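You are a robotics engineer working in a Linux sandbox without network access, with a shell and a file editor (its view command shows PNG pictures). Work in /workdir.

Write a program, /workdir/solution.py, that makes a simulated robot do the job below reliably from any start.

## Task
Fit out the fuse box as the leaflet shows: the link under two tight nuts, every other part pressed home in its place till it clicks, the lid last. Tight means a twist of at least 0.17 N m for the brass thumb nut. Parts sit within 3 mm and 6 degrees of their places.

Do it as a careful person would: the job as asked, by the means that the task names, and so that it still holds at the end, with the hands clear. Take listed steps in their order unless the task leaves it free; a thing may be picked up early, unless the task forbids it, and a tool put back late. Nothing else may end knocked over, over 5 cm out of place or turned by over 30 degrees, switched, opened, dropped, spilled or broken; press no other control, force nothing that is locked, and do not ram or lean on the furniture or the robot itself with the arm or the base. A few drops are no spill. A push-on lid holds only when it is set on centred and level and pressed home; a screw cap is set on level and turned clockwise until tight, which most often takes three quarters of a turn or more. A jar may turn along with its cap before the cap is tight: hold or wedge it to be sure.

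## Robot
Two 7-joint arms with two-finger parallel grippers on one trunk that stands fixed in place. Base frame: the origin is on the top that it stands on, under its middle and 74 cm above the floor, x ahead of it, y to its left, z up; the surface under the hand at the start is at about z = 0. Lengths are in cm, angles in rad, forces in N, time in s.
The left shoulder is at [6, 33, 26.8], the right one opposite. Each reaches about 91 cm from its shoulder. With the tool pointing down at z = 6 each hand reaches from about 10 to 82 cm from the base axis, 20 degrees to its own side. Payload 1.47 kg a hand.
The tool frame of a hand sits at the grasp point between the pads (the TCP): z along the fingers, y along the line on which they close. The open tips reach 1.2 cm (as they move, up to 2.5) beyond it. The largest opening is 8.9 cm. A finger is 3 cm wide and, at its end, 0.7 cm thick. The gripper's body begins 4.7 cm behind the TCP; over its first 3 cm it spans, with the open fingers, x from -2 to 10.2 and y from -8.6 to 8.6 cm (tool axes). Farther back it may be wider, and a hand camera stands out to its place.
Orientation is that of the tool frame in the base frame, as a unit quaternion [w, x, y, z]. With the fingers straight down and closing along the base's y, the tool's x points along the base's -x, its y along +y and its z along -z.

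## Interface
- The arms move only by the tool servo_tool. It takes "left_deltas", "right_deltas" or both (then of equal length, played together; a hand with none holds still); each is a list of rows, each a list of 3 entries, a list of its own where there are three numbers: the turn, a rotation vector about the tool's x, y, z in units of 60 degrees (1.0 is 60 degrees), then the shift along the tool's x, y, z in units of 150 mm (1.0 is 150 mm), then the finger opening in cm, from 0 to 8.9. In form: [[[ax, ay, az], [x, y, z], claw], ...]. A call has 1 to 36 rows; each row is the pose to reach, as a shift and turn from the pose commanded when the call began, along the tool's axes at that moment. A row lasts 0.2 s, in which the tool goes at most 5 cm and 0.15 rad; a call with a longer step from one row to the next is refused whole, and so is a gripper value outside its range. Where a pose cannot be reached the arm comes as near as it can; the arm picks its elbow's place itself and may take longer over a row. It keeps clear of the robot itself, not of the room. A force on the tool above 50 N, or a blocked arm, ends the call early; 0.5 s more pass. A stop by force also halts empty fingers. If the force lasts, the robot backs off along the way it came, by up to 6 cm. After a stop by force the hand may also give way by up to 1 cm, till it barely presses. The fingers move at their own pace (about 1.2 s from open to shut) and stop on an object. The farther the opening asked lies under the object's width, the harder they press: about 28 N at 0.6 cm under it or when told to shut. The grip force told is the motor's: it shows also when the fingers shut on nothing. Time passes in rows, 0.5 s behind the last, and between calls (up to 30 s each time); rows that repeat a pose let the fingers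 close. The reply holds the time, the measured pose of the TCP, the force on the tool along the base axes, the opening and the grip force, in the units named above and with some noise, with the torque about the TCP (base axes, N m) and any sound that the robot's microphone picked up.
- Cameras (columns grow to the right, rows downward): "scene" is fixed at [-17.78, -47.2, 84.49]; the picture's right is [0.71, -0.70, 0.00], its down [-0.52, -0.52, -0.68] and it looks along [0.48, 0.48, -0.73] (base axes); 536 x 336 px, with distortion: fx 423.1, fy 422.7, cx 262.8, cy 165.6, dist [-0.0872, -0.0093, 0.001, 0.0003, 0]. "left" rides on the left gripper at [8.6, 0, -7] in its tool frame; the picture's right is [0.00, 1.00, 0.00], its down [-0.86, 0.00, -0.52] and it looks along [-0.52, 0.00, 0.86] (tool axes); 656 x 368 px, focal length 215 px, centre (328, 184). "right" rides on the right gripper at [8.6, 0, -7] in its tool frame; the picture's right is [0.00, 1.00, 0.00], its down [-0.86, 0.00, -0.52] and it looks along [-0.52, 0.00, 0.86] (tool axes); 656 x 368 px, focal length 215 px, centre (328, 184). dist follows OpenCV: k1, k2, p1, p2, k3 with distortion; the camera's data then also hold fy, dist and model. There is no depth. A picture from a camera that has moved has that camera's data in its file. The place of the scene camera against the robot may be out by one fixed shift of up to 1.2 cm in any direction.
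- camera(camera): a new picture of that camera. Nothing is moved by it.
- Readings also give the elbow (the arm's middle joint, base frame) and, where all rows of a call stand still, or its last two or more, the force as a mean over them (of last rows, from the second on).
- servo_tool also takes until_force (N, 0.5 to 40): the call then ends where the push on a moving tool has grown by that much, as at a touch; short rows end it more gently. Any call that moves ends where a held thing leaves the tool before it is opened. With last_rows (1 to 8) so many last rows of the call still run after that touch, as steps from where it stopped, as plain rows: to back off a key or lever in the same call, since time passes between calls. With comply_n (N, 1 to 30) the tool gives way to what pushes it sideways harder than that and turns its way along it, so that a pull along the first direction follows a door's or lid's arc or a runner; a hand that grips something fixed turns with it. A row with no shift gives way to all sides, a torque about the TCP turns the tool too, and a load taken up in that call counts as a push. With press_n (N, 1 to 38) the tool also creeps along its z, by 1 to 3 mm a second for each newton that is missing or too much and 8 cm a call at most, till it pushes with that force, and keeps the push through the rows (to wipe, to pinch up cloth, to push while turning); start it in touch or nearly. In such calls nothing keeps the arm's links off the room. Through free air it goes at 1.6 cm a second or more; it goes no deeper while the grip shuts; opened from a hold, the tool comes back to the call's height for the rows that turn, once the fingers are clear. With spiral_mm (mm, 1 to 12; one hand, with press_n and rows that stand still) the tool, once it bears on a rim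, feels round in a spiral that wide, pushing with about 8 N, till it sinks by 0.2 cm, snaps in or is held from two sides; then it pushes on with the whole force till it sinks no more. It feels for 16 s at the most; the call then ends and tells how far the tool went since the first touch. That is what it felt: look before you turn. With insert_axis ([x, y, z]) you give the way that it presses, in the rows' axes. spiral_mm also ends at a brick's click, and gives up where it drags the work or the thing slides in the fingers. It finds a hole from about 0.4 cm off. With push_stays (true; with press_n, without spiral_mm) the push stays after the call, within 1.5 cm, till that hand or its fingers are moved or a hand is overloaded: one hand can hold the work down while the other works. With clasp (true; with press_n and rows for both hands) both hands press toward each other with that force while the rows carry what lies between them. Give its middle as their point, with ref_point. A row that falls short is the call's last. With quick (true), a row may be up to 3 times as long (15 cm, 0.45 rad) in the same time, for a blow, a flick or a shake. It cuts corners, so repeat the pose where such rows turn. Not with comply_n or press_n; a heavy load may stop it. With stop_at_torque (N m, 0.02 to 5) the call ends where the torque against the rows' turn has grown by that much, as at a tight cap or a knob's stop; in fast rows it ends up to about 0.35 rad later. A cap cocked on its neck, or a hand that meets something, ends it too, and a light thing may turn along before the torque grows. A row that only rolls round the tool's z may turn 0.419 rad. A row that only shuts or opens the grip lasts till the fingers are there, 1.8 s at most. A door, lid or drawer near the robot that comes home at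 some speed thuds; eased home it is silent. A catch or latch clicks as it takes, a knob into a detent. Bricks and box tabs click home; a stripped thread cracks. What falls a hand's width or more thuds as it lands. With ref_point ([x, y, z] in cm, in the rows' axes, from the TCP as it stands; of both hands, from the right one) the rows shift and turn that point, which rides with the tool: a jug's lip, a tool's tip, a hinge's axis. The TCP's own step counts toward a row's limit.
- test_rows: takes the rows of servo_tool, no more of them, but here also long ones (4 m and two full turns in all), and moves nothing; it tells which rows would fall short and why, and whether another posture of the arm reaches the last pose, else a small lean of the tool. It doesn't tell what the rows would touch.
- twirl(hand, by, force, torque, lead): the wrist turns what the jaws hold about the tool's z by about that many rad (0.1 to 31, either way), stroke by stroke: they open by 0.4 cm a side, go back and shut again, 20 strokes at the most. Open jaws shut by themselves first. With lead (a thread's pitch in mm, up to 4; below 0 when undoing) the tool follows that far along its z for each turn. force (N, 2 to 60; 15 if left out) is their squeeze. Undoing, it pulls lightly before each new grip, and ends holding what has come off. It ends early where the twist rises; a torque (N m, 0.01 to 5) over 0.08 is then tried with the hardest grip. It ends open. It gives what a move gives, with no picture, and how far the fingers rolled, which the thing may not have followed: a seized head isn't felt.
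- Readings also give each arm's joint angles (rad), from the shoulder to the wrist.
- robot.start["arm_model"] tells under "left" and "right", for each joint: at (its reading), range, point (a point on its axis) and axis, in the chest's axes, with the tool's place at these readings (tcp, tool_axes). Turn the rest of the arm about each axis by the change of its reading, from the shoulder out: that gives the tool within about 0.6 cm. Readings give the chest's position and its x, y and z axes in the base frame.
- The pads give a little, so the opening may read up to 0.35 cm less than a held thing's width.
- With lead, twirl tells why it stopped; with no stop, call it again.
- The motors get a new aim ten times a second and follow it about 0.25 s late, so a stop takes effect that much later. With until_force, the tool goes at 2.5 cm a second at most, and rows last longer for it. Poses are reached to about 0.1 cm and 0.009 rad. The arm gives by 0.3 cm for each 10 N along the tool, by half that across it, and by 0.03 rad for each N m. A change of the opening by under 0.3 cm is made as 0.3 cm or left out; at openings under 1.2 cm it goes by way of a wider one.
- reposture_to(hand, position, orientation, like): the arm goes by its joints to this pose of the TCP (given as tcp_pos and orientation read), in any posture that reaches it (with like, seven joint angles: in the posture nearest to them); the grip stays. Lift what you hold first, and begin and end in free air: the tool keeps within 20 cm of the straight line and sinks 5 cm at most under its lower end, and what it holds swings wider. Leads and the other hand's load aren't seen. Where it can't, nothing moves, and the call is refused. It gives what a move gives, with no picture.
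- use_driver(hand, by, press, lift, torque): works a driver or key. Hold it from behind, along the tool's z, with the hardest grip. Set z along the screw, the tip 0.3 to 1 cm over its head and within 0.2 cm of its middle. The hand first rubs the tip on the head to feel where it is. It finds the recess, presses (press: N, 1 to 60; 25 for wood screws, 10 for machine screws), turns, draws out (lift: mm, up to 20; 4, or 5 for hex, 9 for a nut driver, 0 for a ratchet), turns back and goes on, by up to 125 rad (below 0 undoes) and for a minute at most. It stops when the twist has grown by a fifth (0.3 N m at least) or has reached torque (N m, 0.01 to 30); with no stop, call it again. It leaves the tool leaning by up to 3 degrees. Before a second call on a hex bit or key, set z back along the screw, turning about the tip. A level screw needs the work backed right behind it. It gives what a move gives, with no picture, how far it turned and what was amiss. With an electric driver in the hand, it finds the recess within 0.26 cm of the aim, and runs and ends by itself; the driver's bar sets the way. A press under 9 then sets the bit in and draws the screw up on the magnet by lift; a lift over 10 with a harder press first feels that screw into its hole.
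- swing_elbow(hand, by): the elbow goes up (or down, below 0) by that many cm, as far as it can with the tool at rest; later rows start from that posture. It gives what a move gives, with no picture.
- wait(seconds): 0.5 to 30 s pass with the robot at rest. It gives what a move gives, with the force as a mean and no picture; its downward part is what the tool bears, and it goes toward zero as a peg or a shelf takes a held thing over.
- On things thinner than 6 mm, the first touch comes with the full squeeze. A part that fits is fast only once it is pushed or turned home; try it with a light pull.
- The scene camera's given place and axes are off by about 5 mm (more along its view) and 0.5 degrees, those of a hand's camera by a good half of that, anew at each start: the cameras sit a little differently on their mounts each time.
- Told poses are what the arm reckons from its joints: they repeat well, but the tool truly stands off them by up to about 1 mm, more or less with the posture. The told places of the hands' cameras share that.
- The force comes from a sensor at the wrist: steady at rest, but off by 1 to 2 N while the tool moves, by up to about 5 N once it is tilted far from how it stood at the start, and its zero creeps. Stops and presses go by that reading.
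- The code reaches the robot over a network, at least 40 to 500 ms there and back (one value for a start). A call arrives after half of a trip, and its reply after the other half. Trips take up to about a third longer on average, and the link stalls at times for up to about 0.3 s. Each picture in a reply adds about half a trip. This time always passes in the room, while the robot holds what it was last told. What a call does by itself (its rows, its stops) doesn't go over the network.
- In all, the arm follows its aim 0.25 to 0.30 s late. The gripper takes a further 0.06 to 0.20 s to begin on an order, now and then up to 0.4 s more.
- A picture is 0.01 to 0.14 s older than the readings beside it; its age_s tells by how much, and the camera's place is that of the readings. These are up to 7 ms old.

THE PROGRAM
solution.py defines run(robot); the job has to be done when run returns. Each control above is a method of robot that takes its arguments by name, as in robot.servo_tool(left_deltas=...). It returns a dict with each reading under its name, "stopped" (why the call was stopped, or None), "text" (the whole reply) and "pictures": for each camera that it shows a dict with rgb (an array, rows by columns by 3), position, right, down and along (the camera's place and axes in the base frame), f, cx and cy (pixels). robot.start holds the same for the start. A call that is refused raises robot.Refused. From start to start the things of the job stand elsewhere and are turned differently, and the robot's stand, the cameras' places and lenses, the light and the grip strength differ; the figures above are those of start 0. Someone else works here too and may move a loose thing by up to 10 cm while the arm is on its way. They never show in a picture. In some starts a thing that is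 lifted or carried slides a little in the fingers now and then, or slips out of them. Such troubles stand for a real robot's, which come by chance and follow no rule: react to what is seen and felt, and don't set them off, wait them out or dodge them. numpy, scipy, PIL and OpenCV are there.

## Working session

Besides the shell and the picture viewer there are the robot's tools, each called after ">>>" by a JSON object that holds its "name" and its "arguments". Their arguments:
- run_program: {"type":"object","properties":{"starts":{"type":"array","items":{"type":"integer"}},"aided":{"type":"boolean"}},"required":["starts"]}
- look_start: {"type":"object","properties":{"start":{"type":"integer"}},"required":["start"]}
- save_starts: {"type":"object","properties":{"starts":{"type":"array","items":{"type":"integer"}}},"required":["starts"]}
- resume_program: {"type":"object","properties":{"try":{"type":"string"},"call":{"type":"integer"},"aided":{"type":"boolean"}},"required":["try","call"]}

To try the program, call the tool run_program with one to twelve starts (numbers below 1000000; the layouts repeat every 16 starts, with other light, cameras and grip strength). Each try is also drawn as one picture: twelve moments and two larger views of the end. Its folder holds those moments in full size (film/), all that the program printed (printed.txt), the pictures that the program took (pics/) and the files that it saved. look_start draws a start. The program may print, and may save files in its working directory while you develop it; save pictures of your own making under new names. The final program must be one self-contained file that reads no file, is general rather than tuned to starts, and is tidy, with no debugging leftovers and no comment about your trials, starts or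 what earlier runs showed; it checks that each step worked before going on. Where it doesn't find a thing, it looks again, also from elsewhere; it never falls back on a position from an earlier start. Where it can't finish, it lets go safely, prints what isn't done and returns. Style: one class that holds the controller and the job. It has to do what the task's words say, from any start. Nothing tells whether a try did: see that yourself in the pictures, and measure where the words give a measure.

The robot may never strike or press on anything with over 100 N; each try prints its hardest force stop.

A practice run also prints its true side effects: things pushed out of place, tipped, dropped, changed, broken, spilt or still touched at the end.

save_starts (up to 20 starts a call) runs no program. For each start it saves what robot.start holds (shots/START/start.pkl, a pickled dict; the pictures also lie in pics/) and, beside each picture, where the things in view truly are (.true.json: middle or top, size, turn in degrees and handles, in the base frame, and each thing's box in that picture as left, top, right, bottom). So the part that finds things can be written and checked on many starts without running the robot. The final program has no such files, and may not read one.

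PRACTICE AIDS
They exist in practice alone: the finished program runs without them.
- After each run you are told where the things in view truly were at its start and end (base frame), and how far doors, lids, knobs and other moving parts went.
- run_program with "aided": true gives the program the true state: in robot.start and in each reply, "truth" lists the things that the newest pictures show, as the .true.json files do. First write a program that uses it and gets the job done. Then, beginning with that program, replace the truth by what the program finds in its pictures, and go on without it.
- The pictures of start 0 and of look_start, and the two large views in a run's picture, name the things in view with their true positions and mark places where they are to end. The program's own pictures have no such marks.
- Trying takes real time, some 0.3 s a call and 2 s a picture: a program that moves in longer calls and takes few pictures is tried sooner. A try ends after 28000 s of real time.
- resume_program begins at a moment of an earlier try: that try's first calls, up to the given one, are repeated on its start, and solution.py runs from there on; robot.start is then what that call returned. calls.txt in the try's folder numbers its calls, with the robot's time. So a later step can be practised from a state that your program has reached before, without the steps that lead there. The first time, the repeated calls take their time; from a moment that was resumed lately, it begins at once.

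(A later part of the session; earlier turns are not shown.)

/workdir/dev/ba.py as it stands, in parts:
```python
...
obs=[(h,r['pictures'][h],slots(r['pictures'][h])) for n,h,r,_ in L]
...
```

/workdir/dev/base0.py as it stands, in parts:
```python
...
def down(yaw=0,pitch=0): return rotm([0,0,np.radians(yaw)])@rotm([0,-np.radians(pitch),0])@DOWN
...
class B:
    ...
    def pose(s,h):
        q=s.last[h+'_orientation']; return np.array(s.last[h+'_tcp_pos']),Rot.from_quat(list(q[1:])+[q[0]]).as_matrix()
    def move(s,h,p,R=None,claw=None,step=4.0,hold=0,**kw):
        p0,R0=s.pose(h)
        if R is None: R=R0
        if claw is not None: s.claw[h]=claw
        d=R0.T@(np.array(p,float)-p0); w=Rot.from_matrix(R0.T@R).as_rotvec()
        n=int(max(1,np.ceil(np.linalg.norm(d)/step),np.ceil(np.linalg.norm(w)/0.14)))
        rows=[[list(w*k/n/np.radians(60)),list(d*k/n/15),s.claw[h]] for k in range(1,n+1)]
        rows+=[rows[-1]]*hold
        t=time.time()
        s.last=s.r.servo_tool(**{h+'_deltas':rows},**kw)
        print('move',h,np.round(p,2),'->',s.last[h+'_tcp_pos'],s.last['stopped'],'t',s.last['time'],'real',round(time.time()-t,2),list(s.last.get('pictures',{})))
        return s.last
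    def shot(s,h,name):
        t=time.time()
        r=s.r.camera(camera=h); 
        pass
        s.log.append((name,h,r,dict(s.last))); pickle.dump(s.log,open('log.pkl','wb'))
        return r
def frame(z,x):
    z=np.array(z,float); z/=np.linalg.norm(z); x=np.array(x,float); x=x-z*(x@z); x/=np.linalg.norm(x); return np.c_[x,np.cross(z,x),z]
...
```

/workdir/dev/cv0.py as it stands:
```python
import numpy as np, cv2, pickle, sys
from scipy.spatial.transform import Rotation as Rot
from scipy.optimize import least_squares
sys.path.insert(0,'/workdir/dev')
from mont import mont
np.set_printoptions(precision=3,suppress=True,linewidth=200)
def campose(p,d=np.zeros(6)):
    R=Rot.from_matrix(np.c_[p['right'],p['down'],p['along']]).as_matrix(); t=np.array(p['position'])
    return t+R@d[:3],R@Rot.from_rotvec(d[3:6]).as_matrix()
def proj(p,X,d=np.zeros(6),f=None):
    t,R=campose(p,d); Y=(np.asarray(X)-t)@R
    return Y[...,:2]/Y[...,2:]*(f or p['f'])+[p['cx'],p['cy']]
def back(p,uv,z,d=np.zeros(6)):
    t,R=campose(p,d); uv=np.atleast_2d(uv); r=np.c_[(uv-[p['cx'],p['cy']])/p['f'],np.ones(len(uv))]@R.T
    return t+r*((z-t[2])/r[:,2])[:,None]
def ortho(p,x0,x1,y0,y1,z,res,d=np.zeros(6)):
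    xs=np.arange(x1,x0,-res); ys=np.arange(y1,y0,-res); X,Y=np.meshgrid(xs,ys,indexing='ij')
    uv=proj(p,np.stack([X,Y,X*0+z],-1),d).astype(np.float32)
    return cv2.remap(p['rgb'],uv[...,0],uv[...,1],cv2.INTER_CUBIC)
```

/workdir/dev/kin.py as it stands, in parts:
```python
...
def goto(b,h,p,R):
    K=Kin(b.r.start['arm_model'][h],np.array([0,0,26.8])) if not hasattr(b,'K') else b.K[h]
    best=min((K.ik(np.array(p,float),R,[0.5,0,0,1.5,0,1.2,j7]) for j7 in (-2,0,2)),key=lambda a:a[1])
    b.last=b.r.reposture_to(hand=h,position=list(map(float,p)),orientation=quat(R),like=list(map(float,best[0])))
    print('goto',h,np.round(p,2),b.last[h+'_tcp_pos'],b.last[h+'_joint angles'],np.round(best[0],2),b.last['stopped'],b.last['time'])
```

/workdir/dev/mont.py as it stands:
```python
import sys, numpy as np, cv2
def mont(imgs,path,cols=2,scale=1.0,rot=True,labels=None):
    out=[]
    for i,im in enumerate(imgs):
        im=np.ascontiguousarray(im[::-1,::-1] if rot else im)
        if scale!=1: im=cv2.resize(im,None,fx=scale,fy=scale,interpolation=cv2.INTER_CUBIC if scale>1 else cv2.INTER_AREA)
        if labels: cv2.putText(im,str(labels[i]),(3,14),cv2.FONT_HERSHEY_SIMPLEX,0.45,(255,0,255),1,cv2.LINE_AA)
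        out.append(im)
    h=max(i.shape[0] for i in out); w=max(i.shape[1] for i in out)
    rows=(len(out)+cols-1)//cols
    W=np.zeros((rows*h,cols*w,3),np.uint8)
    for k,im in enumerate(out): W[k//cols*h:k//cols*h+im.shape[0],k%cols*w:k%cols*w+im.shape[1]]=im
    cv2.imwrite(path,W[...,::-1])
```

```bash
cd /workdir/dev; cat > ba2.py <<'E'
exec(open('ba.py').read().split('print([len')[0])
def model(g):
    x0,y0,yaw,z,pf,px,xr,yr,pr,dr,zr=g
    P=[[px*i,pf*j,z] for i in range(2) for j in range(6)]+[[xr,yr+pr*j+s*dr,zr] for j in range(5) for s in(-1,1)]
    return np.array(P)@Rot.from_rotvec([0,0,yaw]).as_matrix().T+[x0,y0,0]
for fitf in (0,1):
  x=np.r_[np.zeros(13),30.3,-0.45,0,3.6,2.5,5,9.65,-5.2,4.2,0.85,3.6]
  for it in range(4):
    P=model(x[13:]); M=[]
    for h,p,uv in obs:
        d=x[:6] if h=='left' else x[6:12]
        D=np.linalg.norm(proj(p,P,d,215.1+x[12])[:,None]-uv[None],axis=2); j=D.argmin(1); ok=D.min(1)<[10,8,4,3][it]
        M.append((ok,uv[j]))
    def res(x):
        P=model(x[13:])
        return np.concatenate([(proj(p,P[ok],x[:6] if h=='left' else x[6:12],215.1+x[12])-uv[ok]).ravel() for (h,p,_),(ok,uv) in zip(obs,M)]+[[x[12]*(1-fitf)*100]])
    s=least_squares(res,x,loss='soft_l1',f_scale=0.5); x=s.x; print(len(s.fun),np.std(s.fun),np.median(abs(s.fun)))
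  print(x[:6],x[6:12],x[12],'\n',x[13:])
  if not fitf: np.save('cal0.npy',x)
for (h,p,_),(ok,uv),l in zip(obs,M,L):
    e=proj(p,P[ok],x[:6] if h=='left' else x[6:12],215.1+x[12])-uv[ok]; print(l[0],ok.sum(),e.mean(0),e.std(0))
x=np.load('cal0.npy')
ims=[ortho(obs[i][1],25,45,-9,17,x[16],0.03,x[:6] if obs[i][0]=='left' else x[6:12]) for i in (0,1,4,17)]
mont(ims,'../v/a.png',2,1,False)
E
python3 ba2.py
```

```text
759 0.9251456788022749 0.615776563903637
759 0.9251456396520525 0.6157777187964371
755 0.8995002815491306 0.610203400916248
745 0.86547368750895 0.6078514860174664
[ 0.164  0.263  0.277  0.01   0.006 -0.01 ] [0.034 0.263 0.274 0.014 0.    0.   ] -8.223183712954772e-05 
 [30.461 -0.317  0.006  3.604  2.43   4.84   9.333 -4.862  4.05   0.801  3.559]
759 0.9215596499165285 0.6036425725818049
759 0.921559612072929 0.6036425829568657
755 0.8955927493208443 0.5971567363894223
743 0.8531422181276873 0.5865527983287819
[ 0.185  0.33   0.314  0.014  0.006 -0.008] [ 0.039  0.33   0.305  0.018 -0.     0.002] -7.812935569123932 
 [30.303 -0.477  0.004  3.635  2.507  4.995  9.633 -5.03   4.185  0.826  3.597]
box_left_0_0_17_0 20 [0.39  0.688] [0.324 0.666]
box_left_0_-25_17_0 18 [ 0.395 -0.159] [0.278 0.274]
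box_left_0_10_20_0 18 [ 0.432 -0.296] [0.219 0.35 ]
box_left_90_0_17_0 20 [-0.07   0.351] [0.539 0.552]
box_left_90_-25_15_0 18 [-0.154  0.82 ] [0.919 0.412]
box_left_-90_0_17_0 14 [-0.814 -0.869] [0.354 0.477]
box_left_-90_-25_15_0 20 [-0.565 -1.109] [0.956 0.309]
box_left_180_-15_17_0 20 [-1.321  0.619] [0.331 0.517]
box_left_45_-10_15_0 20 [0.018 0.606] [0.651 0.43 ]
box_left_-45_-10_15_0 19 [ 0.637 -1.133] [0.505 0.252]
box_right_0_0_17_0 18 [-0.493  0.53 ] [0.35  0.695]
box_right_0_-25_17_0 18 [-0.619  0.266] [0.196 0.332]
box_right_0_10_20_0 18 [-0.205 -0.064] [0.217 0.338]
box_right_90_0_17_0 18 [ 0.305 -1.348] [0.806 0.484]
box_right_90_-25_15_0 19 [ 0.708 -1.354] [0.845 0.243]
box_right_-90_0_17_0 15 [0.073 0.906] [0.383 0.221]
box_right_-90_-25_15_0 19 [0.124 0.733] [0.358 0.397]
box_right_180_-15_17_0 20 [ 1.666 -0.115] [0.224 0.513]
box_right_45_-10_15_0 20 [-0.95  -0.646] [0.47  0.473]
box_right_-45_-10_15_0 19 [0.196 0.595] [0.339 0.231]
```

View /workdir/v/a.png

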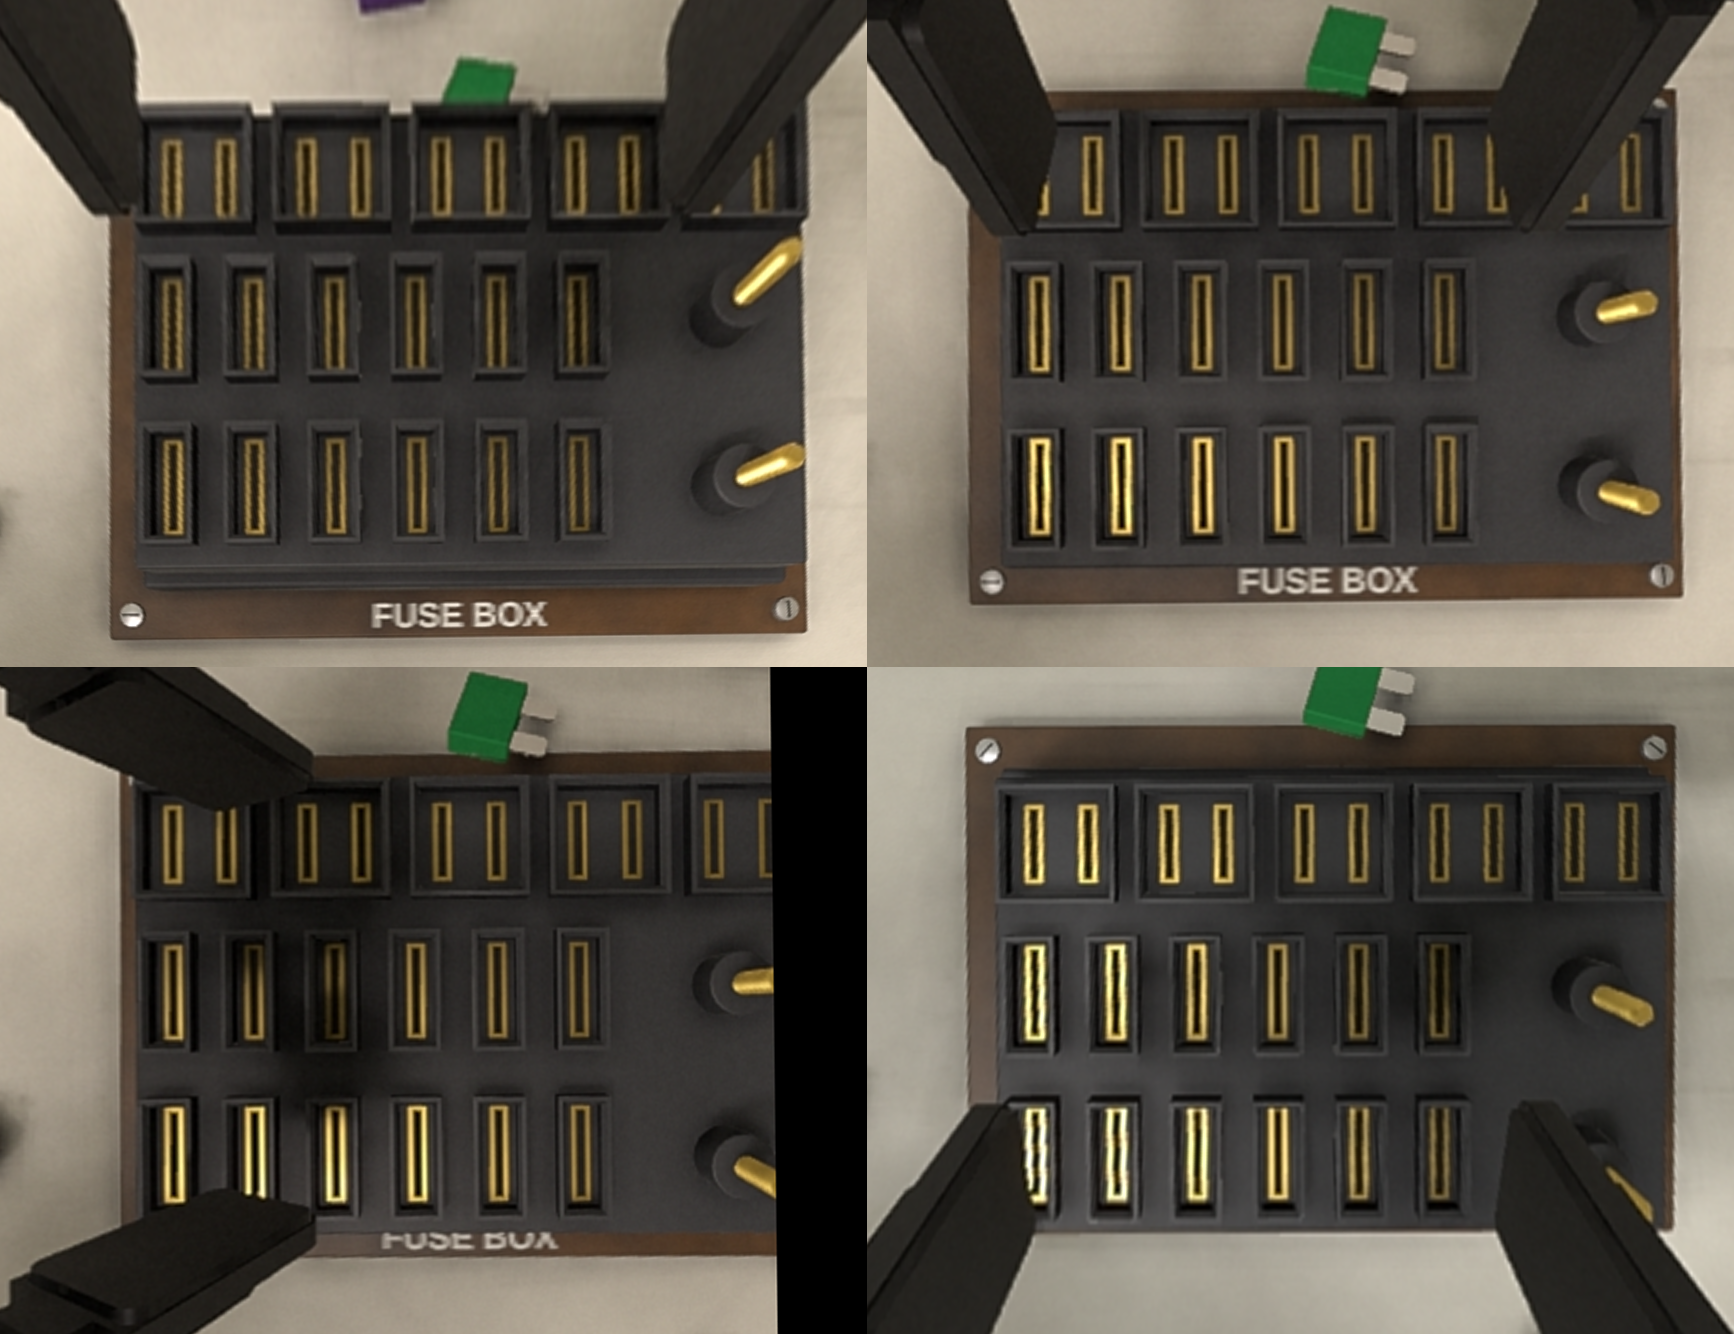

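```bash
cd /workdir; python3 - <<'E'
s=open('dev/base0.py').read()
a=s.index("        print('move'"); b=s.index("\n",a)
s=s[:a]+"        s.note('move',h,p,R)"+s[b:]
s=s.replace("    def shot(","""    def note(s,what,h,p,R):
        p1,R1=s.pose(h); L=s.last
        extra=[l for l in L['text'].split('\\n') if not l.startswith(('left_','right_','time','chest','stops so')) and 'joints allow' not in l]
        print(what,h[0],np.round(p,2),'err',np.round(p1-p,2),np.round(np.degrees(Rot.from_matrix(R1@R.T).as_rotvec()),1),'F',L[h+'_wrist_force'],'w',L[h+'_gripper_width'],L[h+'_gripper_force'],'t',L['time'],*extra)
    def fine(s,h,p,R,**kw):
        for i in range(3):
            s.move(h,p,R,**kw); p1,R1=s.pose(h)
            if np.linalg.norm(p1-p)<0.04 and Rot.from_matrix(R1@R.T).magnitude()<0.004: break
    def grip(s,h,w):
        s.claw[h]=w; p,R=s.pose(h)
        s.last=s.r.servo_tool(**{h+'_deltas':[[[0,0,0],[0,0,0],w]]*3}); s.note('grip',h,p,R)
    def shot(""")
open('dev/base0.py','w').write(s)
s=open('dev/kin.py').read()
a=s.index("    print('goto'")
s=s[:a]+"    b.note('goto',h,np.array(p,float),R)\n"
s+='''
def unit(yaw): return np.array([np.cos(np.radians(yaw)),np.sin(np.radians(yaw)),0])
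def take(b,A,B_,c,yaw,L,hz,s0,tipz,wB,gB,H=np.array([24,0,18.]),cross=True):
    a=unit(yaw); top=np.array([c[0],c[1],hz])-a*L/2
    RA=frame([0,0,-1],a); p=top+a*(s0+1.5); p[2]=tipz+2.48
    goto(b,A,p+[0,0,14],RA); b.move(A,p+[0,0,5],RA,claw=4.2); b.shot(A,'hover')
    b.fine(A,p+[0,0,2.5],RA); b.move(A,p,RA,step=1); b.shot(A,'down'); b.grip(A,2.2)
    p1,R1=b.pose(A); topA=R1.T@(top-p1)
    b.move(A,p+[0,0,14],RA); b.shot(A,'held')
    sg=1 if A=='left' else -1; k=0.7071
    zA=np.array([0,-sg*k,-k]); zB=np.array([0,sg*k,-k]); RA=frame(zA,zB); RB=frame(zB,[1,0,0] if cross else zA)
    goto(b,A,H-RA@topA,RA); b.fine(A,H-RA@topA,RA)
    pB=H+zB*(gB-2.48)
    goto(b,B_,pB-zB*6,RB); b.move(B_,pB-zB*2,RB,claw=wB); b.fine(B_,pB-zB*2,RB); b.shot(A,'pre'); b.shot(B_,'pre')
    b.move(B_,pB,RB,step=1); b.grip(B_,0); b.shot(A,'both'); b.grip(A,5); b.shot(A,'rel'); b.shot(B_,'rel')
    b.move(A,H-RA@topA-zA*4,RA); b.shot(A,'back')
    b.move(A,H-RA@topA-zA*15,RA)
    goto(b,A,[25,sg*35,30],down())
'''
open('dev/kin.py','w').write(s)
E
cat dev/base0.py dev/kin.py > solution.py; cat >> solution.py <<'E'
def run(robot):
    b=B(robot)
    park={'left':[30,40,30],'right':[30,-40,30]}
    b.move('left',park['left']); b.move('right',park['right'])
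    for h in ['left','right']:
        for p in [[40,5,10],[40,-3,10],[40,13,10],[44,5,20],[36,5,20],[40,-8,20],[40,18,20]]:
            b.move(h,p,down(0,-20)); b.shot(h,f'box_{h}_T')
        b.move(h,park[h],down())
    take(b,'left','right',[20.5,-5.8],-5,3.4,0.45,1.15,0.12,2.2,1.0)
    S=np.array([35.3,4.55,3.6]); R=down()
    p=S+[0,0,3.4-1.0+2.48]
    goto(b,'right',p+[0,0,10],R); b.fine('right',p+[0,0,1.0],R); b.shot('right','over')
    b.move('right',p+[0,0,-1.6],R,step=0.15,until_force=4); b.shot('right','touch')
    for i in range(8):
        p1,_=b.pose('right'); b.last=robot.servo_tool(right_deltas=[[[0,0,0],[0,0,0.15/15],0]]*3); b.note('push','right',p,R)
        if b.last['right_wrist_force'][2]>30: break
    b.shot('right','in'); b.grip('right',1.6); b.move('right',p+[0,0,4],R); b.shot('right','after')
E
```

```text
(no output)
```

>>> {"name": "run_program", "arguments": {"starts": [0]}}

```text
start 0: the program ran to its end; ended at 142 s after 83 calls; force stops 0; side effects: none; picture: runs/004_start0/film.png
truly, at the start (base frame, cm): copper link middle [18.3, 30.5, 0.8], turned -32.0 degrees; brass thumb nut middle [29.8, 21.4, 0.8], turned -161.0 degrees; brass thumb nut middle [26.3, 45.8, 0.8], turned -143.0 degrees; brown relay middle [36.9, -38.3, 1.4], turned -52.0 degrees; white relay middle [49.0, -8.0, 1.4], turned -95.0 degrees; round flasher middle [18.2, -20.5, 1.4], turned -172.0 degrees; black relay middle [53.7, -25.0, 1.4], turned -124.0 degrees; purple relay middle [51.0, 4.8, 1.4], turned -80.0 degrees; red fuse middle [37.5, -31.3, 0.5], turned 98.0 degrees; yellow fuse middle [15.6, -12.3, 0.5], turned -18.0 degrees; green fuse middle [20.5, -5.8, 0.5], turned -5.0 degrees; blue fuse middle [49.7, -15.7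, 0.5], turned 91.0 degrees; orange fuse middle [17.8, 6.5, 0.5], turned -134.0 degrees; green fuse middle [44.9, 1.6, 1.0], turned 0.0 degrees; yellow fuse middle [13.6, -3.4, 0.5], turned -142.0 degrees; red fuse middle [62.9, -24.5, 0.5], turned -133.0 degrees
truly, at the end (base frame, cm): copper link middle [18.3, 30.5, 0.8], turned -32.0 degrees; brass thumb nut middle [29.8, 21.4, 0.8], turned -161.0 degrees; brass thumb nut middle [26.3, 45.8, 0.8], turned -143.0 degrees; brown relay middle [36.9, -38.3, 1.4], turned -52.0 degrees; white relay middle [49.0, -8.0, 1.4], turned -95.0 degrees; round flasher middle [18.2, -20.5, 1.4], turned -172.0 degrees; black relay middle [53.7, -25.0, 1.4], turned -124.0 degrees; purple relay middle [51.0, 4.8, 1.4], turned -80.0 degrees; red fuse middle [37.5, -31.3, 0.5], turned 98.0 degrees; yellow fuse middle [15.6, -12.3, 0.5], turned -18.0 degrees; green fuse middle [35.3, 4.6, 4.1], turned -90.0 degrees; blue fuse middle [49.7, -15.7, 0.5], turned 91.0 degrees; orange fuse middle [17.8, 6.5, 0.5], turned -134.0 degrees; green fuse middle [44.9, 1.6, 1.0], turned 0.0 degrees; orange fuse middle [19.8, -42.1, 0.5], turned 125.0 degrees; yellow fuse middle [13.6, -3.4, 0.5], turned -142.0 degrees
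] F [0.4, 0.2, -0.3] w 2.16 0.1 t 90.9
move r [24.   -2.46 20.46] err [ 0.02 -0.07  0.06] [-0.3 -0.2 -0.1] F [0.6, -0.3, 0.0] w 2.16 0.1 t 92.0
move r [24.   -1.05 19.05] err [-0.03 -0.01 -0.07] [ 0.   0.1 -0.1] F [0.4, -0.1, 0.2] w 2.16 0.1 t 95.3
grip r [23.97 -1.06 18.98] err [0.   0.05 0.05] [0. 0. 0.] F [0.1, 1.0, 0.7] w 0.88 28.1 t 97.3
grip l [24.06  3.5  17.64] err [0. 0. 0.] [-0.1 -0.1  0. ] F [0.9, 0.2, 0.2] w 5.0 0.0 t 100.4
move l [24.05  6.29 20.53] err [-0.02  0.   -0.03] [ 0.2 -0.1  0.4] F [0.6, 0.1, 0.0] w 5.0 0.0 t 103.2
move l [24.05 14.06 28.31] err [-0.01 -0.03  0.07] [-0.3 -0.4 -0.1] F [1.0, 0.4, 0.5] w 5.0 0.1 t 105.6
goto l [25. 35. 30.] err [0.03 0.09 0.03] [-0.3 -0.1  0.1] F [-0.1, 0.1, 0.0] w 5.0 0.1 t 108.3
goto r [35.3   4.55 18.48] err [ 0.04  0.   -0.05] [-0.1  0.  -0.2] F [0.0, 0.1, 0.0] w 0.92 27.3 t 112.3
move r [35.3   4.55  9.48] err [-0.02  0.07  0.12] [ 0.  -0.1  0.2] F [0.3, 0.2, 0.5] w 0.88 28.1 t 114.0
move r [35.3   4.55  9.48] err [-0.05 -0.03 -0.04] [-0.1  0.   0.2] F [0.1, 0.0, -0.1] w 0.88 28.6 t 115.2
move r [35.3   4.55  9.48] err [-0.05 -0.03 -0.04] [-0.1  0.  -0.3] F [0.2, 0.1, 0.2] w 0.88 28.0 t 116.5
move r [35.3   4.55  6.88] err [0.1  0.03 0.41] [0.3 0.3 0.2] F [0.2, -0.2, 0.8] w 0.88 27.6 t 121.9 stopped in row 18 (right hand): the force on the tool changed by as much as was asked; the commanded pose now lies on the row's line, as far along as the tool got
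push r [35.3   4.55  8.48] err [ 0.09  0.   -1.2 ] [0.5 0.1 0.2] F [1.1, 1.1, 2.6] w 0.88 27.8 t 124.3
push r [35.3   4.55  8.48] err [ 0.09  0.01 -1.2 ] [0.3 0.1 0.2] F [-0.8, -1.3, 7.5] w 0.88 27.9 t 125.9
push r [35.3   4.55  8.48] err [ 0.09  0.02 -1.2 ] [0.2 0.1 0.1] F [-1.6, -2.0, 9.6] w 0.88 27.9 t 127.5
push r [35.3   4.55  8.48] err [ 0.09  0.03 -1.2 ] [ 0.3 -0.1  0.1] F [-1.6, -2.4, 12.7] w 0.88 27.6 t 129.3
push r [35.3   4.55  8.48] err [ 0.1   0.04 -1.21] [ 0.3 -0.1  0.1] F [-2.6, -3.2, 14.8] w 0.88 27.7 t 131.0
push r [35.3   4.55  8.48] err [ 0.12  0.07 -1.21] [ 0.3 -0.1  0.1] F [-3.9, -4.7, 18.9] w 0.88 28.6 t 132.8
push r [35.3   4.55  8.48] err [ 0.12  0.07 -1.21] [ 0.3 -0.1  0.1] F [-5.0, -6.0, 21.4] w 0.92 27.6 t 134.4
push r [35.3   4.55  8.48] err [ 0.13  0.08 -1.21] [ 0.3 -0.1  0.1] F [-6.2, -8.0, 25.4] w 0.92 27.6 t 136.0
grip r [35.43  4.63  7.27] err [-0.06 -0.07  0.  ] [ 0.   0.  -0.1] F [0.2, -0.1, 0.3] w 1.59 0.0 t 139.5
move r [35.3   4.55 12.48] err [-0.04 -0.05 -1.15] [0.  0.2 0.1] F [0.0, 0.1, -0.1] w 1.59 0.1 t 141.0
```

```bash
cd /workdir; tail -n +17 runs/004_start0/printed.txt | head -14 | cut -c1-200; cat > dev/show.py <<'E'
import sys,glob; sys.path.insert(0,'/workdir/dev')
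from mont import *
import pickle
run=sorted(glob.glob(f'/workdir/runs/{sys.argv[1]}*'))[-1]
L=pickle.load(open(run+'/log.pkl','rb'))
S=[l for l in L if not l[0].startswith('box')]
if len(sys.argv)>2: S=[l for l in S if l[0] in sys.argv[2].split(',')]
mont([r['pictures'][h]['rgb'][90:330,198:458] for n,h,r,_ in S],'/workdir/v/a.png',5,1.4,labels=[l[0]+' '+l[1] for l in S])
E
python3 dev/show.py 004
```

```text
move r [40 18 20] err [-0.01  0.02  0.12] [0.2 0.2 0.2] F [0.4, -0.3, 0.1] w 8.88 0.0 t 50.6
move r [ 30 -40  30] err [-0.2   0.09  0.07] [ 0.1 -0.2 -0.2] F [0.2, -0.1, -0.2] w 8.88 0.1 t 55.4
goto l [21.45 -5.88 16.6 ] err [-0.02 -0.03  0.  ] [ 0.2 -0.2 -0.2] F [0.1, 0.0, 0.0] w 8.88 0.1 t 61.1
move l [21.45 -5.88  7.6 ] err [-0.02  0.    0.04] [-0.1  0.3  0.1] F [0.0, 0.2, 0.1] w 4.2 0.1 t 63.2
move l [21.45 -5.88  5.1 ] err [-0.01  0.03 -0.09] [ 0.1  0.1 -0. ] F [-0.1, 0.1, 0.1] w 4.2 0.0 t 65.2
move l [21.45 -5.88  5.1 ] err [-0.02 -0.11  0.06] [-0.5 -0.3 -0.2] F [-0.3, 0.0, 0.1] w 4.2 0.1 t 66.4
move l [21.45 -5.88  5.1 ] err [ 0.04  0.12 -0.09] [0.  0.1 0.4] F [0.0, 0.0, 0.2] w 4.2 0.1 t 67.6
move l [21.45 -5.88  2.6 ] err [ 0.   -0.05  0.03] [ 0.   0.1 -0. ] F [0.2, 0.0, 0.0] w 4.2 0.1 t 69.2
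grip l [21.45 -5.93  2.63] err [ 0.   -0.01  0.05] [0. 0. 0.] F [0.3, 0.0, 0.1] w 2.88 27.5 t 72.3
move l [21.45 -5.88 16.6 ] err [-0.08  0.05  0.01] [ 0.3 -0.1 -0. ] F [0.0, 0.0, 0.0] w 2.88 27.3 t 74.1
goto l [24.05  3.46 17.7 ] err [-0.02  0.02 -0.  ] [ 0.1 -0.  -0.1] F [1.0, 0.2, 0.4] w 2.88 27.0 t 77.5
move l [24.05  3.46 17.7 ] err [-0.03  0.02 -0.02] [ 0.  -0.  -0.3] F [0.8, 0.2, 0.2] w 2.88 27.1 t 78.8
move l [24.05  3.46 17.7 ] err [ 0.07 -0.03  0.06] [ 0.1 -0.1  0.3] F [0.8, 0.2, 0.2] w 2.88 27.1 t 80.0
move l [24.05  3.46 17.7 ] err [-0.01  0.07 -0.05] [ 0.1 -0.1  0.3] F [0.8, 0.2, 0.2] w 2.88 27.0 t 81.2
```

View /workdir/v/a.png

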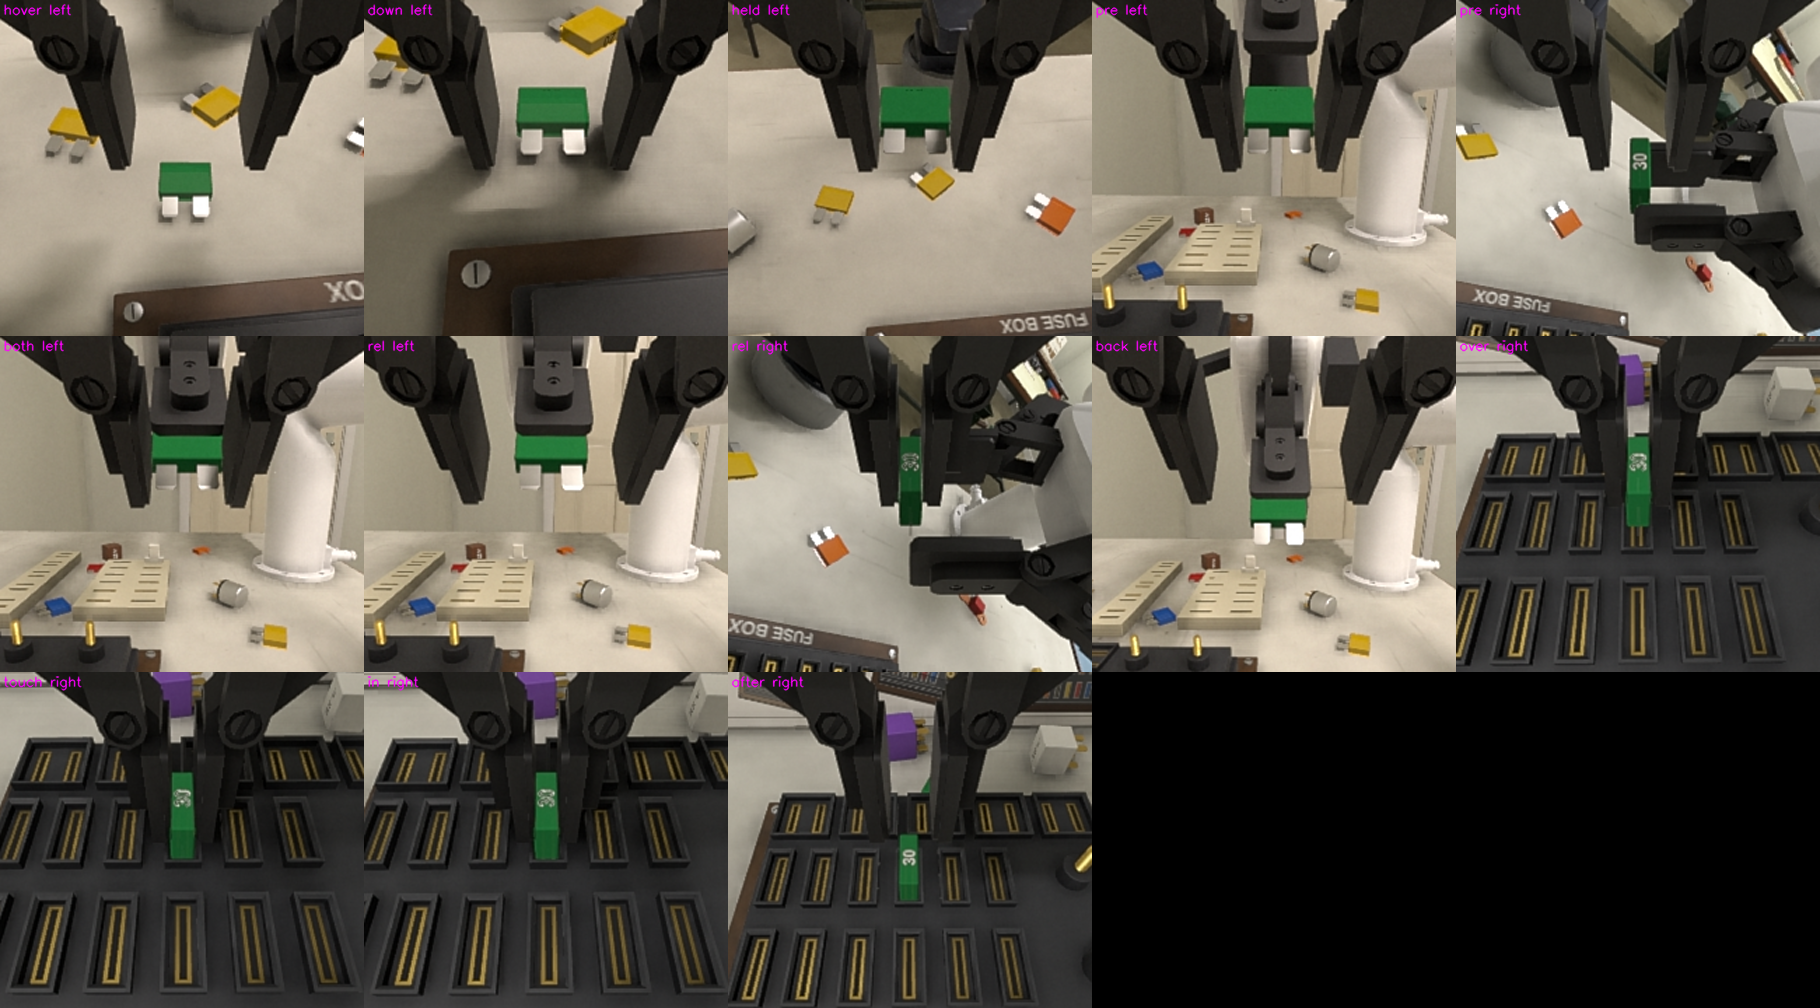

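```bash
cd /workdir; tail -n 22 runs/004_start0/calls.txt | head -8; cat dev/base0.py dev/kin.py > solution.py; cat >> solution.py <<'E'
def run(robot):
    b=B(robot); h='right'; b.claw[h]=0
    import io,contextlib
    S=np.array([35.3,4.55,3.6]); R=down(); p=S+[0,0,3.4-1.0+2.48]
    for off in [(0,.15),(0,.3),(0,-.3),(0,.6),(.3,0),(-.3,0),(.6,0)]:
        o=np.array([*off,0])
        with contextlib.redirect_stdout(io.StringIO()):
            b.move(h,p+o+[0,0,.6],R); b.move(h,p+o+[0,0,.4],R)
            b.move(h,p+o+[0,0,-1.6],R,step=0.1,until_force=5)
        print(off,np.round(b.pose(h)[0]-p,2),b.last['right_wrist_force'],'click' in b.last['text'])
        with contextlib.redirect_stdout(io.StringIO()):
            b.move(h,b.pose(h)[0]+[0,0,1.6],R)
    b.fine(h,p+[0,0,.4],R)
    b.move(h,p+[0,0,-1.0],R,step=0.3)
    for f in (10,20,30,38):
        b.last=robot.servo_tool(right_deltas=[[[0,0,0],[0,0,0],0]]*8,press_n=f); b.note('press',h,p,R)
    b.last=robot.servo_tool(right_deltas=[[[0,0,0],[0,0,-0.03*k/15],0] for k in range(1,30)],until_force=8); b.note('pull',h,p,R)
E
```

```text
62 103.7 s camera
63 105.6 s servo_tool
64 108.3 s reposture_to
65 112.3 s reposture_to
66 114.0 s servo_tool
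67 115.2 s servo_tool
68 116.5 s servo_tool
69 117.1 s camera
```

>>> {"name": "resume_program", "arguments": {"try": "004_start0", "call": 68}}

```text
start 0: the program ran to its end; ended at 183 s after 37 calls; force stops 0; side effects: fb green1 is still touched; picture: runs/005_start0/film.png
truly, at the start (base frame, cm): copper link middle [18.3, 30.5, 0.8], turned -32.0 degrees; brass thumb nut middle [29.8, 21.4, 0.8], turned -161.0 degrees; brass thumb nut middle [26.3, 45.8, 0.8], turned -143.0 degrees; brown relay middle [36.9, -38.3, 1.4], turned -52.0 degrees; white relay middle [49.0, -8.0, 1.4], turned -95.0 degrees; round flasher middle [18.2, -20.5, 1.4], turned -172.0 degrees; black relay middle [53.7, -25.0, 1.4], turned -124.0 degrees; purple relay middle [51.0, 4.8, 1.4], turned -80.0 degrees; red fuse middle [37.5, -31.3, 0.5], turned 98.0 degrees; yellow fuse middle [15.6, -12.3, 0.5], turned -18.0 degrees; green fuse middle [20.5, -5.8, 0.5], turned -5.0 degrees; blue fuse middle [49.7, -15.7, 0.5], turned 91.0 degrees; orange fuse middle [17.8, 6.5, 0.5], turned -134.0 degrees; green fuse middle [44.9, 1.6, 1.0], turned 0.0 degrees; yellow fuse middle [13.6, -3.4, 0.5], turned -142.0 degrees; red fuse middle [62.9, -24.5, 0.5], turned -133.0 degrees
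truly, at the end (base frame, cm): copper link middle [18.3, 30.5, 0.8], turned -32.0 degrees; brass thumb nut middle [29.8, 21.4, 0.8], turned -161.0 degrees; brass thumb nut middle [26.3, 45.8, 0.8], turned -143.0 degrees; brown relay middle [36.9, -38.3, 1.4], turned -52.0 degrees; white relay middle [49.0, -8.0, 1.4], turned -95.0 degrees; black relay middle [53.7, -25.0, 1.4], turned -124.0 degrees; purple relay middle [51.0, 4.8, 1.4], turned -80.0 degrees; red fuse middle [37.5, -31.3, 0.5], turned 98.0 degrees; green fuse middle [35.3, 4.6, 4.1], turned -90.0 degrees; blue fuse middle [49.7, -15.7, 0.5], turned 91.0 degrees; orange fuse middle [17.8, 6.5, 0.5], turned -134.0 degrees; green fuse middle [44.9, 1.6, 1.0], turned 0.0 degrees; orange fuse middle [19.8, -42.1, 0.5], turned 125.0 degrees; yellow fuse middle [13.6, -3.4, 0.5], turned -142.0 degrees; red fuse middle [62.9, -24.5, 0.5], turned -133.0 degrees; blue fuse middle [39.0, -17.9, 0.5], turned 39.0 degrees
(0, 0.15) [ 0.05  0.15 -0.23] [0.0, -0.2, 0.4] False
(0, 0.3) [ 0.03  0.24 -0.1 ] [0.2, -0.2, 0.5] False
(0, -0.3) [ 0.02 -0.31  0.01] [0.2, -0.1, 0.5] False
(0, 0.6) [-0.09  0.56  0.44] [0.2, -0.1, 0.6] False
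(0.3, 0) [ 0.26  0.05 -0.21] [-0.5, -0.1, 0.3] False
(-0.3, 0) [-0.19  0.02  0.26] [1.2, -0.4, 0.9] False
(0.6, 0) [0.61 0.   0.51] [0.3, 0.2, 0.1] False
move r [35.3   4.55  8.88] err [0.06 0.08 0.06] [ 0.5  0.1 -0.2] F [0.0, -0.1, 0.3] w 0.88 27.9 t 161.0
move r [35.3   4.55  8.88] err [-0.02 -0.01 -0.07] [-0.5  0.1 -0.2] F [0.1, 0.1, 0.3] w 0.88 28.3 t 162.3
move r [35.3   4.55  8.88] err [-0.01  0.    0.04] [ 0.  -0.3  0.1] F [0.0, 0.2, 0.2] w 0.88 28.3 t 163.4
move r [35.3   4.55  7.48] err [ 0.09 -0.01  0.02] [0.2 0.3 0. ] F [1.8, 2.1, 0.7] w 0.88 27.7 t 165.6
press r [35.3   4.55  8.48] err [ 0.09  0.   -1.19] [0.1 0.1 0.1] F [-1.3, -1.9, 10.1] w 0.88 28.0 t 168.3
press r [35.3   4.55  8.48] err [ 0.15  0.1  -1.2 ] [ 0.1 -0.1  0. ] F [-3.2, -5.0, 19.8] w 0.88 27.5 t 170.9
press r [35.3   4.55  8.48] err [ 0.15  0.1  -1.21] [0.1 0.  0. ] F [-6.9, -9.4, 30.2] w 0.88 27.9 t 173.6
press r [35.3   4.55  8.48] err [ 0.22  0.1  -1.52] [0.2 0.1 0. ] F [-6.6, -11.3, 36.5] w 0.88 27.6 t 176.2
pull r [35.3   4.55  8.48] err [ 0.23  0.1  -1.52] [0.3 0.1 0. ] F [-0.8, -4.0, 18.7] w 0.88 28.0 t 183.1
```

```bash
cd /workdir; cat dev/base0.py dev/kin.py > solution.py; cat >> solution.py <<'E'
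def run(robot):
    b=B(robot); h='right'; b.claw[h]=0
    S=np.array([35.3,4.55,3.6]); R=down(); p=S+[0,0,3.4-1.0+2.48]
    b.move(h,p+[0,0,-1.0],R,step=0.3)
    b.last=robot.servo_tool(right_deltas=[[[0,0,0],[0,0,0],0]]*8,press_n=25); b.note('press',h,p,R); print(b.last['text'][-330:]); print(list(b.last)[-8:])
    b.last=robot.servo_tool(right_deltas=[[[0,0,0],[0,0,-0.1*k/15],0] for k in range(1,18)]); b.note('pull',h,p,R)
    b.move(h,p+[0,0,-1.1],R,step=0.3); b.grip(h,1.6); b.move(h,p+[0,0,1],R); b.grip(h,0)
    b.move(h,p+[0,0,0],R)
    for f in (10,20,30,38):
        b.last=robot.servo_tool(right_deltas=[[[0,0,0],[0,0,0],0]]*8,press_n=f); b.note('press',h,p,R)
    b.move(h,p+[0,0,3],R); b.grip(h,1.8); b.move(h,p+[0,0,-1.1],R,step=1); b.grip(h,0)
    b.last=robot.servo_tool(right_deltas=[[[0,0,0],[0,0,-0.1*k/15],0] for k in range(1,8)]); b.note('pull',h,p,R)
E
```

```text
(no output)
```

>>> {"name": "resume_program", "arguments": {"try": "004_start0", "call": 68}}

```text
start 0: the program ran to its end; ended at 155 s after 17 calls; force stops 0; side effects: fb green1 is still touched; picture: runs/006_start0/film.png
truly, at the start (base frame, cm): copper link middle [18.3, 30.5, 0.8], turned -32.0 degrees; brass thumb nut middle [29.8, 21.4, 0.8], turned -161.0 degrees; brass thumb nut middle [26.3, 45.8, 0.8], turned -143.0 degrees; brown relay middle [36.9, -38.3, 1.4], turned -52.0 degrees; white relay middle [49.0, -8.0, 1.4], turned -95.0 degrees; round flasher middle [18.2, -20.5, 1.4], turned -172.0 degrees; black relay middle [53.7, -25.0, 1.4], turned -124.0 degrees; purple relay middle [51.0, 4.8, 1.4], turned -80.0 degrees; red fuse middle [37.5, -31.3, 0.5], turned 98.0 degrees; yellow fuse middle [15.6, -12.3, 0.5], turned -18.0 degrees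; green fuse middle [20.5, -5.8, 0.5], turned -5.0 degrees; blue fuse middle [49.7, -15.7, 0.5], turned 91.0 degrees; orange fuse middle [17.8, 6.5, 0.5], turned -134.0 degrees; green fuse middle [44.9, 1.6, 1.0], turned 0.0 degrees; yellow fuse middle [13.6, -3.4, 0.5], turned -142.0 degrees; red fuse middle [62.9, -24.5, 0.5], turned -133.0 degrees
truly, at the end (base frame, cm): copper link middle [18.3, 30.5, 0.8], turned -32.0 degrees; brass thumb nut middle [29.8, 21.4, 0.8], turned -161.0 degrees; brass thumb nut middle [26.3, 45.8, 0.8], turned -143.0 degrees; brown relay middle [36.9, -38.3, 1.4], turned -52.0 degrees; white relay middle [49.0, -8.0, 1.4], turned -95.0 degrees; black relay middle [53.7, -25.0, 1.4], turned -124.0 degrees; purple relay middle [51.0, 4.8, 1.4], turned -80.0 degrees; red fuse middle [37.5, -31.3, 0.5], turned 98.0 degrees; yellow fuse middle [15.6, -12.3, 0.5], turned -18.0 degrees; green fuse middle [35.3, 4.5, 4.8], turned -90.0 degrees; blue fuse middle [49.7, -15.7, 0.5], turned 91.0 degrees; orange fuse middle [17.8, 6.5, 0.5], turned -134.0 degrees; green fuse middle [44.9, 1.6, 1.0], turned 0.0 degrees; orange fuse middle [19.8, -42.1, 0.5], turned 125.0 degrees; yellow fuse middle [13.6, -3.4, 0.5], turned -142.0 degrees; red fuse middle [62.9, -24.5, 0.5], turned -133.0 degrees
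move r [35.3   4.55  7.48] err [ 0.09 -0.03 -0.01] [0.3 0.1 0.1] F [1.4, 0.2, 0.4] w 0.88 28.0 t 119.2
press r [35.3   4.55  8.48] err [ 0.16  0.08 -1.2 ] [ 0.5 -0.1  0. ] F [-7.0, -9.0, 24.7] w 0.88 28.2 t 121.8
ight_gripper_width: 0.88
right_gripper_force: 28.2
right_joint angles: [0.86, 0.258, 0.045, 2.208, -0.016, 0.668, -2.225]
right_elbow: [14.02, -23.31, 53.81]
right joints allow a turn about the tool's z of: [5.934, -0.873]
chest position: [-0.01, 0.01, 26.81]
chest axes: [[1.0, 0.0, 0.0003], [0.0, 1.0, 0.0], [-0.0003, 0.0, 1.0]]
['right_gripper_width', 'right_gripper_force', 'right_joint angles', 'right_elbow', "right joints allow a turn about the tool's z of", 'chest position', 'chest axes', 'pictures']
pull r [35.3   4.55  8.48] err [ 0.07  0.01 -0.67] [0.5 0.  0.2] F [0.4, 0.3, 0.0] w 0.88 28.1 t 126.2
move r [35.3   4.55  7.38] err [0.06 0.04 0.03] [-0.2 -0.2  0.1] F [2.5, 1.0, 0.6] w 0.88 28.5 t 127.7
grip r [35.36  4.59  7.41] err [-0.06 -0.09 -0.1 ] [0. 0. 0.] F [-0.1, 0.3, 0.2] w 1.59 0.1 t 129.7
move r [35.3   4.55  9.48] err [-0.02  0.    0.07] [ 0.2  0.2 -0.5] F [0.3, 0.2, 0.1] w 1.59 0.0 t 131.1
grip r [35.28  4.55  9.55] err [ 0.01  0.   -0.02] [0. 0. 0.] F [0.1, 0.3, 0.2] w 0.0 22.0 t 133.2
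move r [35.3   4.55  8.48] err [ 0.04  0.04 -0.03] [0.2 0.2 0. ] F [-0.3, -0.1, 0.2] w 0.0 22.3 t 134.5
press r [35.3   4.55  8.48] err [ 0.11  0.15 -0.27] [0.3 0.  0. ] F [-0.4, -1.1, 8.9] w 0.0 21.7 t 137.1
press r [35.3   4.55  8.48] err [ 0.12  0.2  -0.28] [ 0.3  0.  -0.1] F [-3.9, -5.4, 19.5] w 0.0 22.4 t 139.8
press r [35.3   4.55  8.48] err [ 0.14  0.24 -0.28] [0.3 0.  0. ] F [-8.0, -10.0, 31.8] w 0.0 21.5 t 142.4
press r [35.3   4.55  8.48] err [ 0.15  0.25 -0.29] [0.5 0.  0. ] F [-9.4, -12.5, 39.1] w 0.0 21.3 t 145.1
move r [35.3   4.55 11.48] err [-0.19 -0.21 -1.98] [-0.6  0.2  0.3] F [0.0, 0.1, 0.1] w 0.0 22.5 t 146.5
grip r [35.11  4.34  9.5 ] err [-0.01  0.02  0.01] [0. 0. 0.] F [0.2, 0.2, 0.2] w 1.8 0.1 t 148.5
move r [35.3   4.55  7.38] err [0.04 0.03 0.04] [-0.3 -0.1 -0.1] F [0.0, 0.2, 0.4] w 1.8 0.1 t 150.2
grip r [35.34  4.58  7.42] err [-0.02 -0.01  0.  ] [-0.  -0.1  0. ] F [0.0, 0.1, 0.0] w 0.88 27.7 t 152.4
pull r [35.3   4.55  8.48] err [ 0.   -0.01 -0.4 ] [-0.2 -0.2 -0.1] F [0.1, 0.1, 0.0] w 0.88 28.3 t 154.9
```

```bash
cd /workdir; cat dev/base0.py dev/kin.py > solution.py; cat >> solution.py <<'E'
def run(robot):
    b=B(robot); h='right'; b.claw[h]=0
    S=np.array([35.3,7.02,3.6]); R=down(); p=S+[0,0,3.4-1.0+2.48]
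    b.fine(h,p+[0,0,1.0],R)
    b.move(h,p+[0,0,-1.6],R,step=0.1,until_force=3)
    for f in (5,10,15,20,25):
        b.last=robot.servo_tool(right_deltas=[[[0,0,0],[0,0,0],0]]*8,press_n=f); b.note('press',h,p,R)
        if 'click' in b.last['text']: print(list(b.last)[-8:]); break
    b.last=robot.servo_tool(right_deltas=[[[0,0,0],[0,0,-0.1*k/15],0] for k in range(1,18)]); b.note('pull',h,p,R)
E
```

```text
(no output)
```

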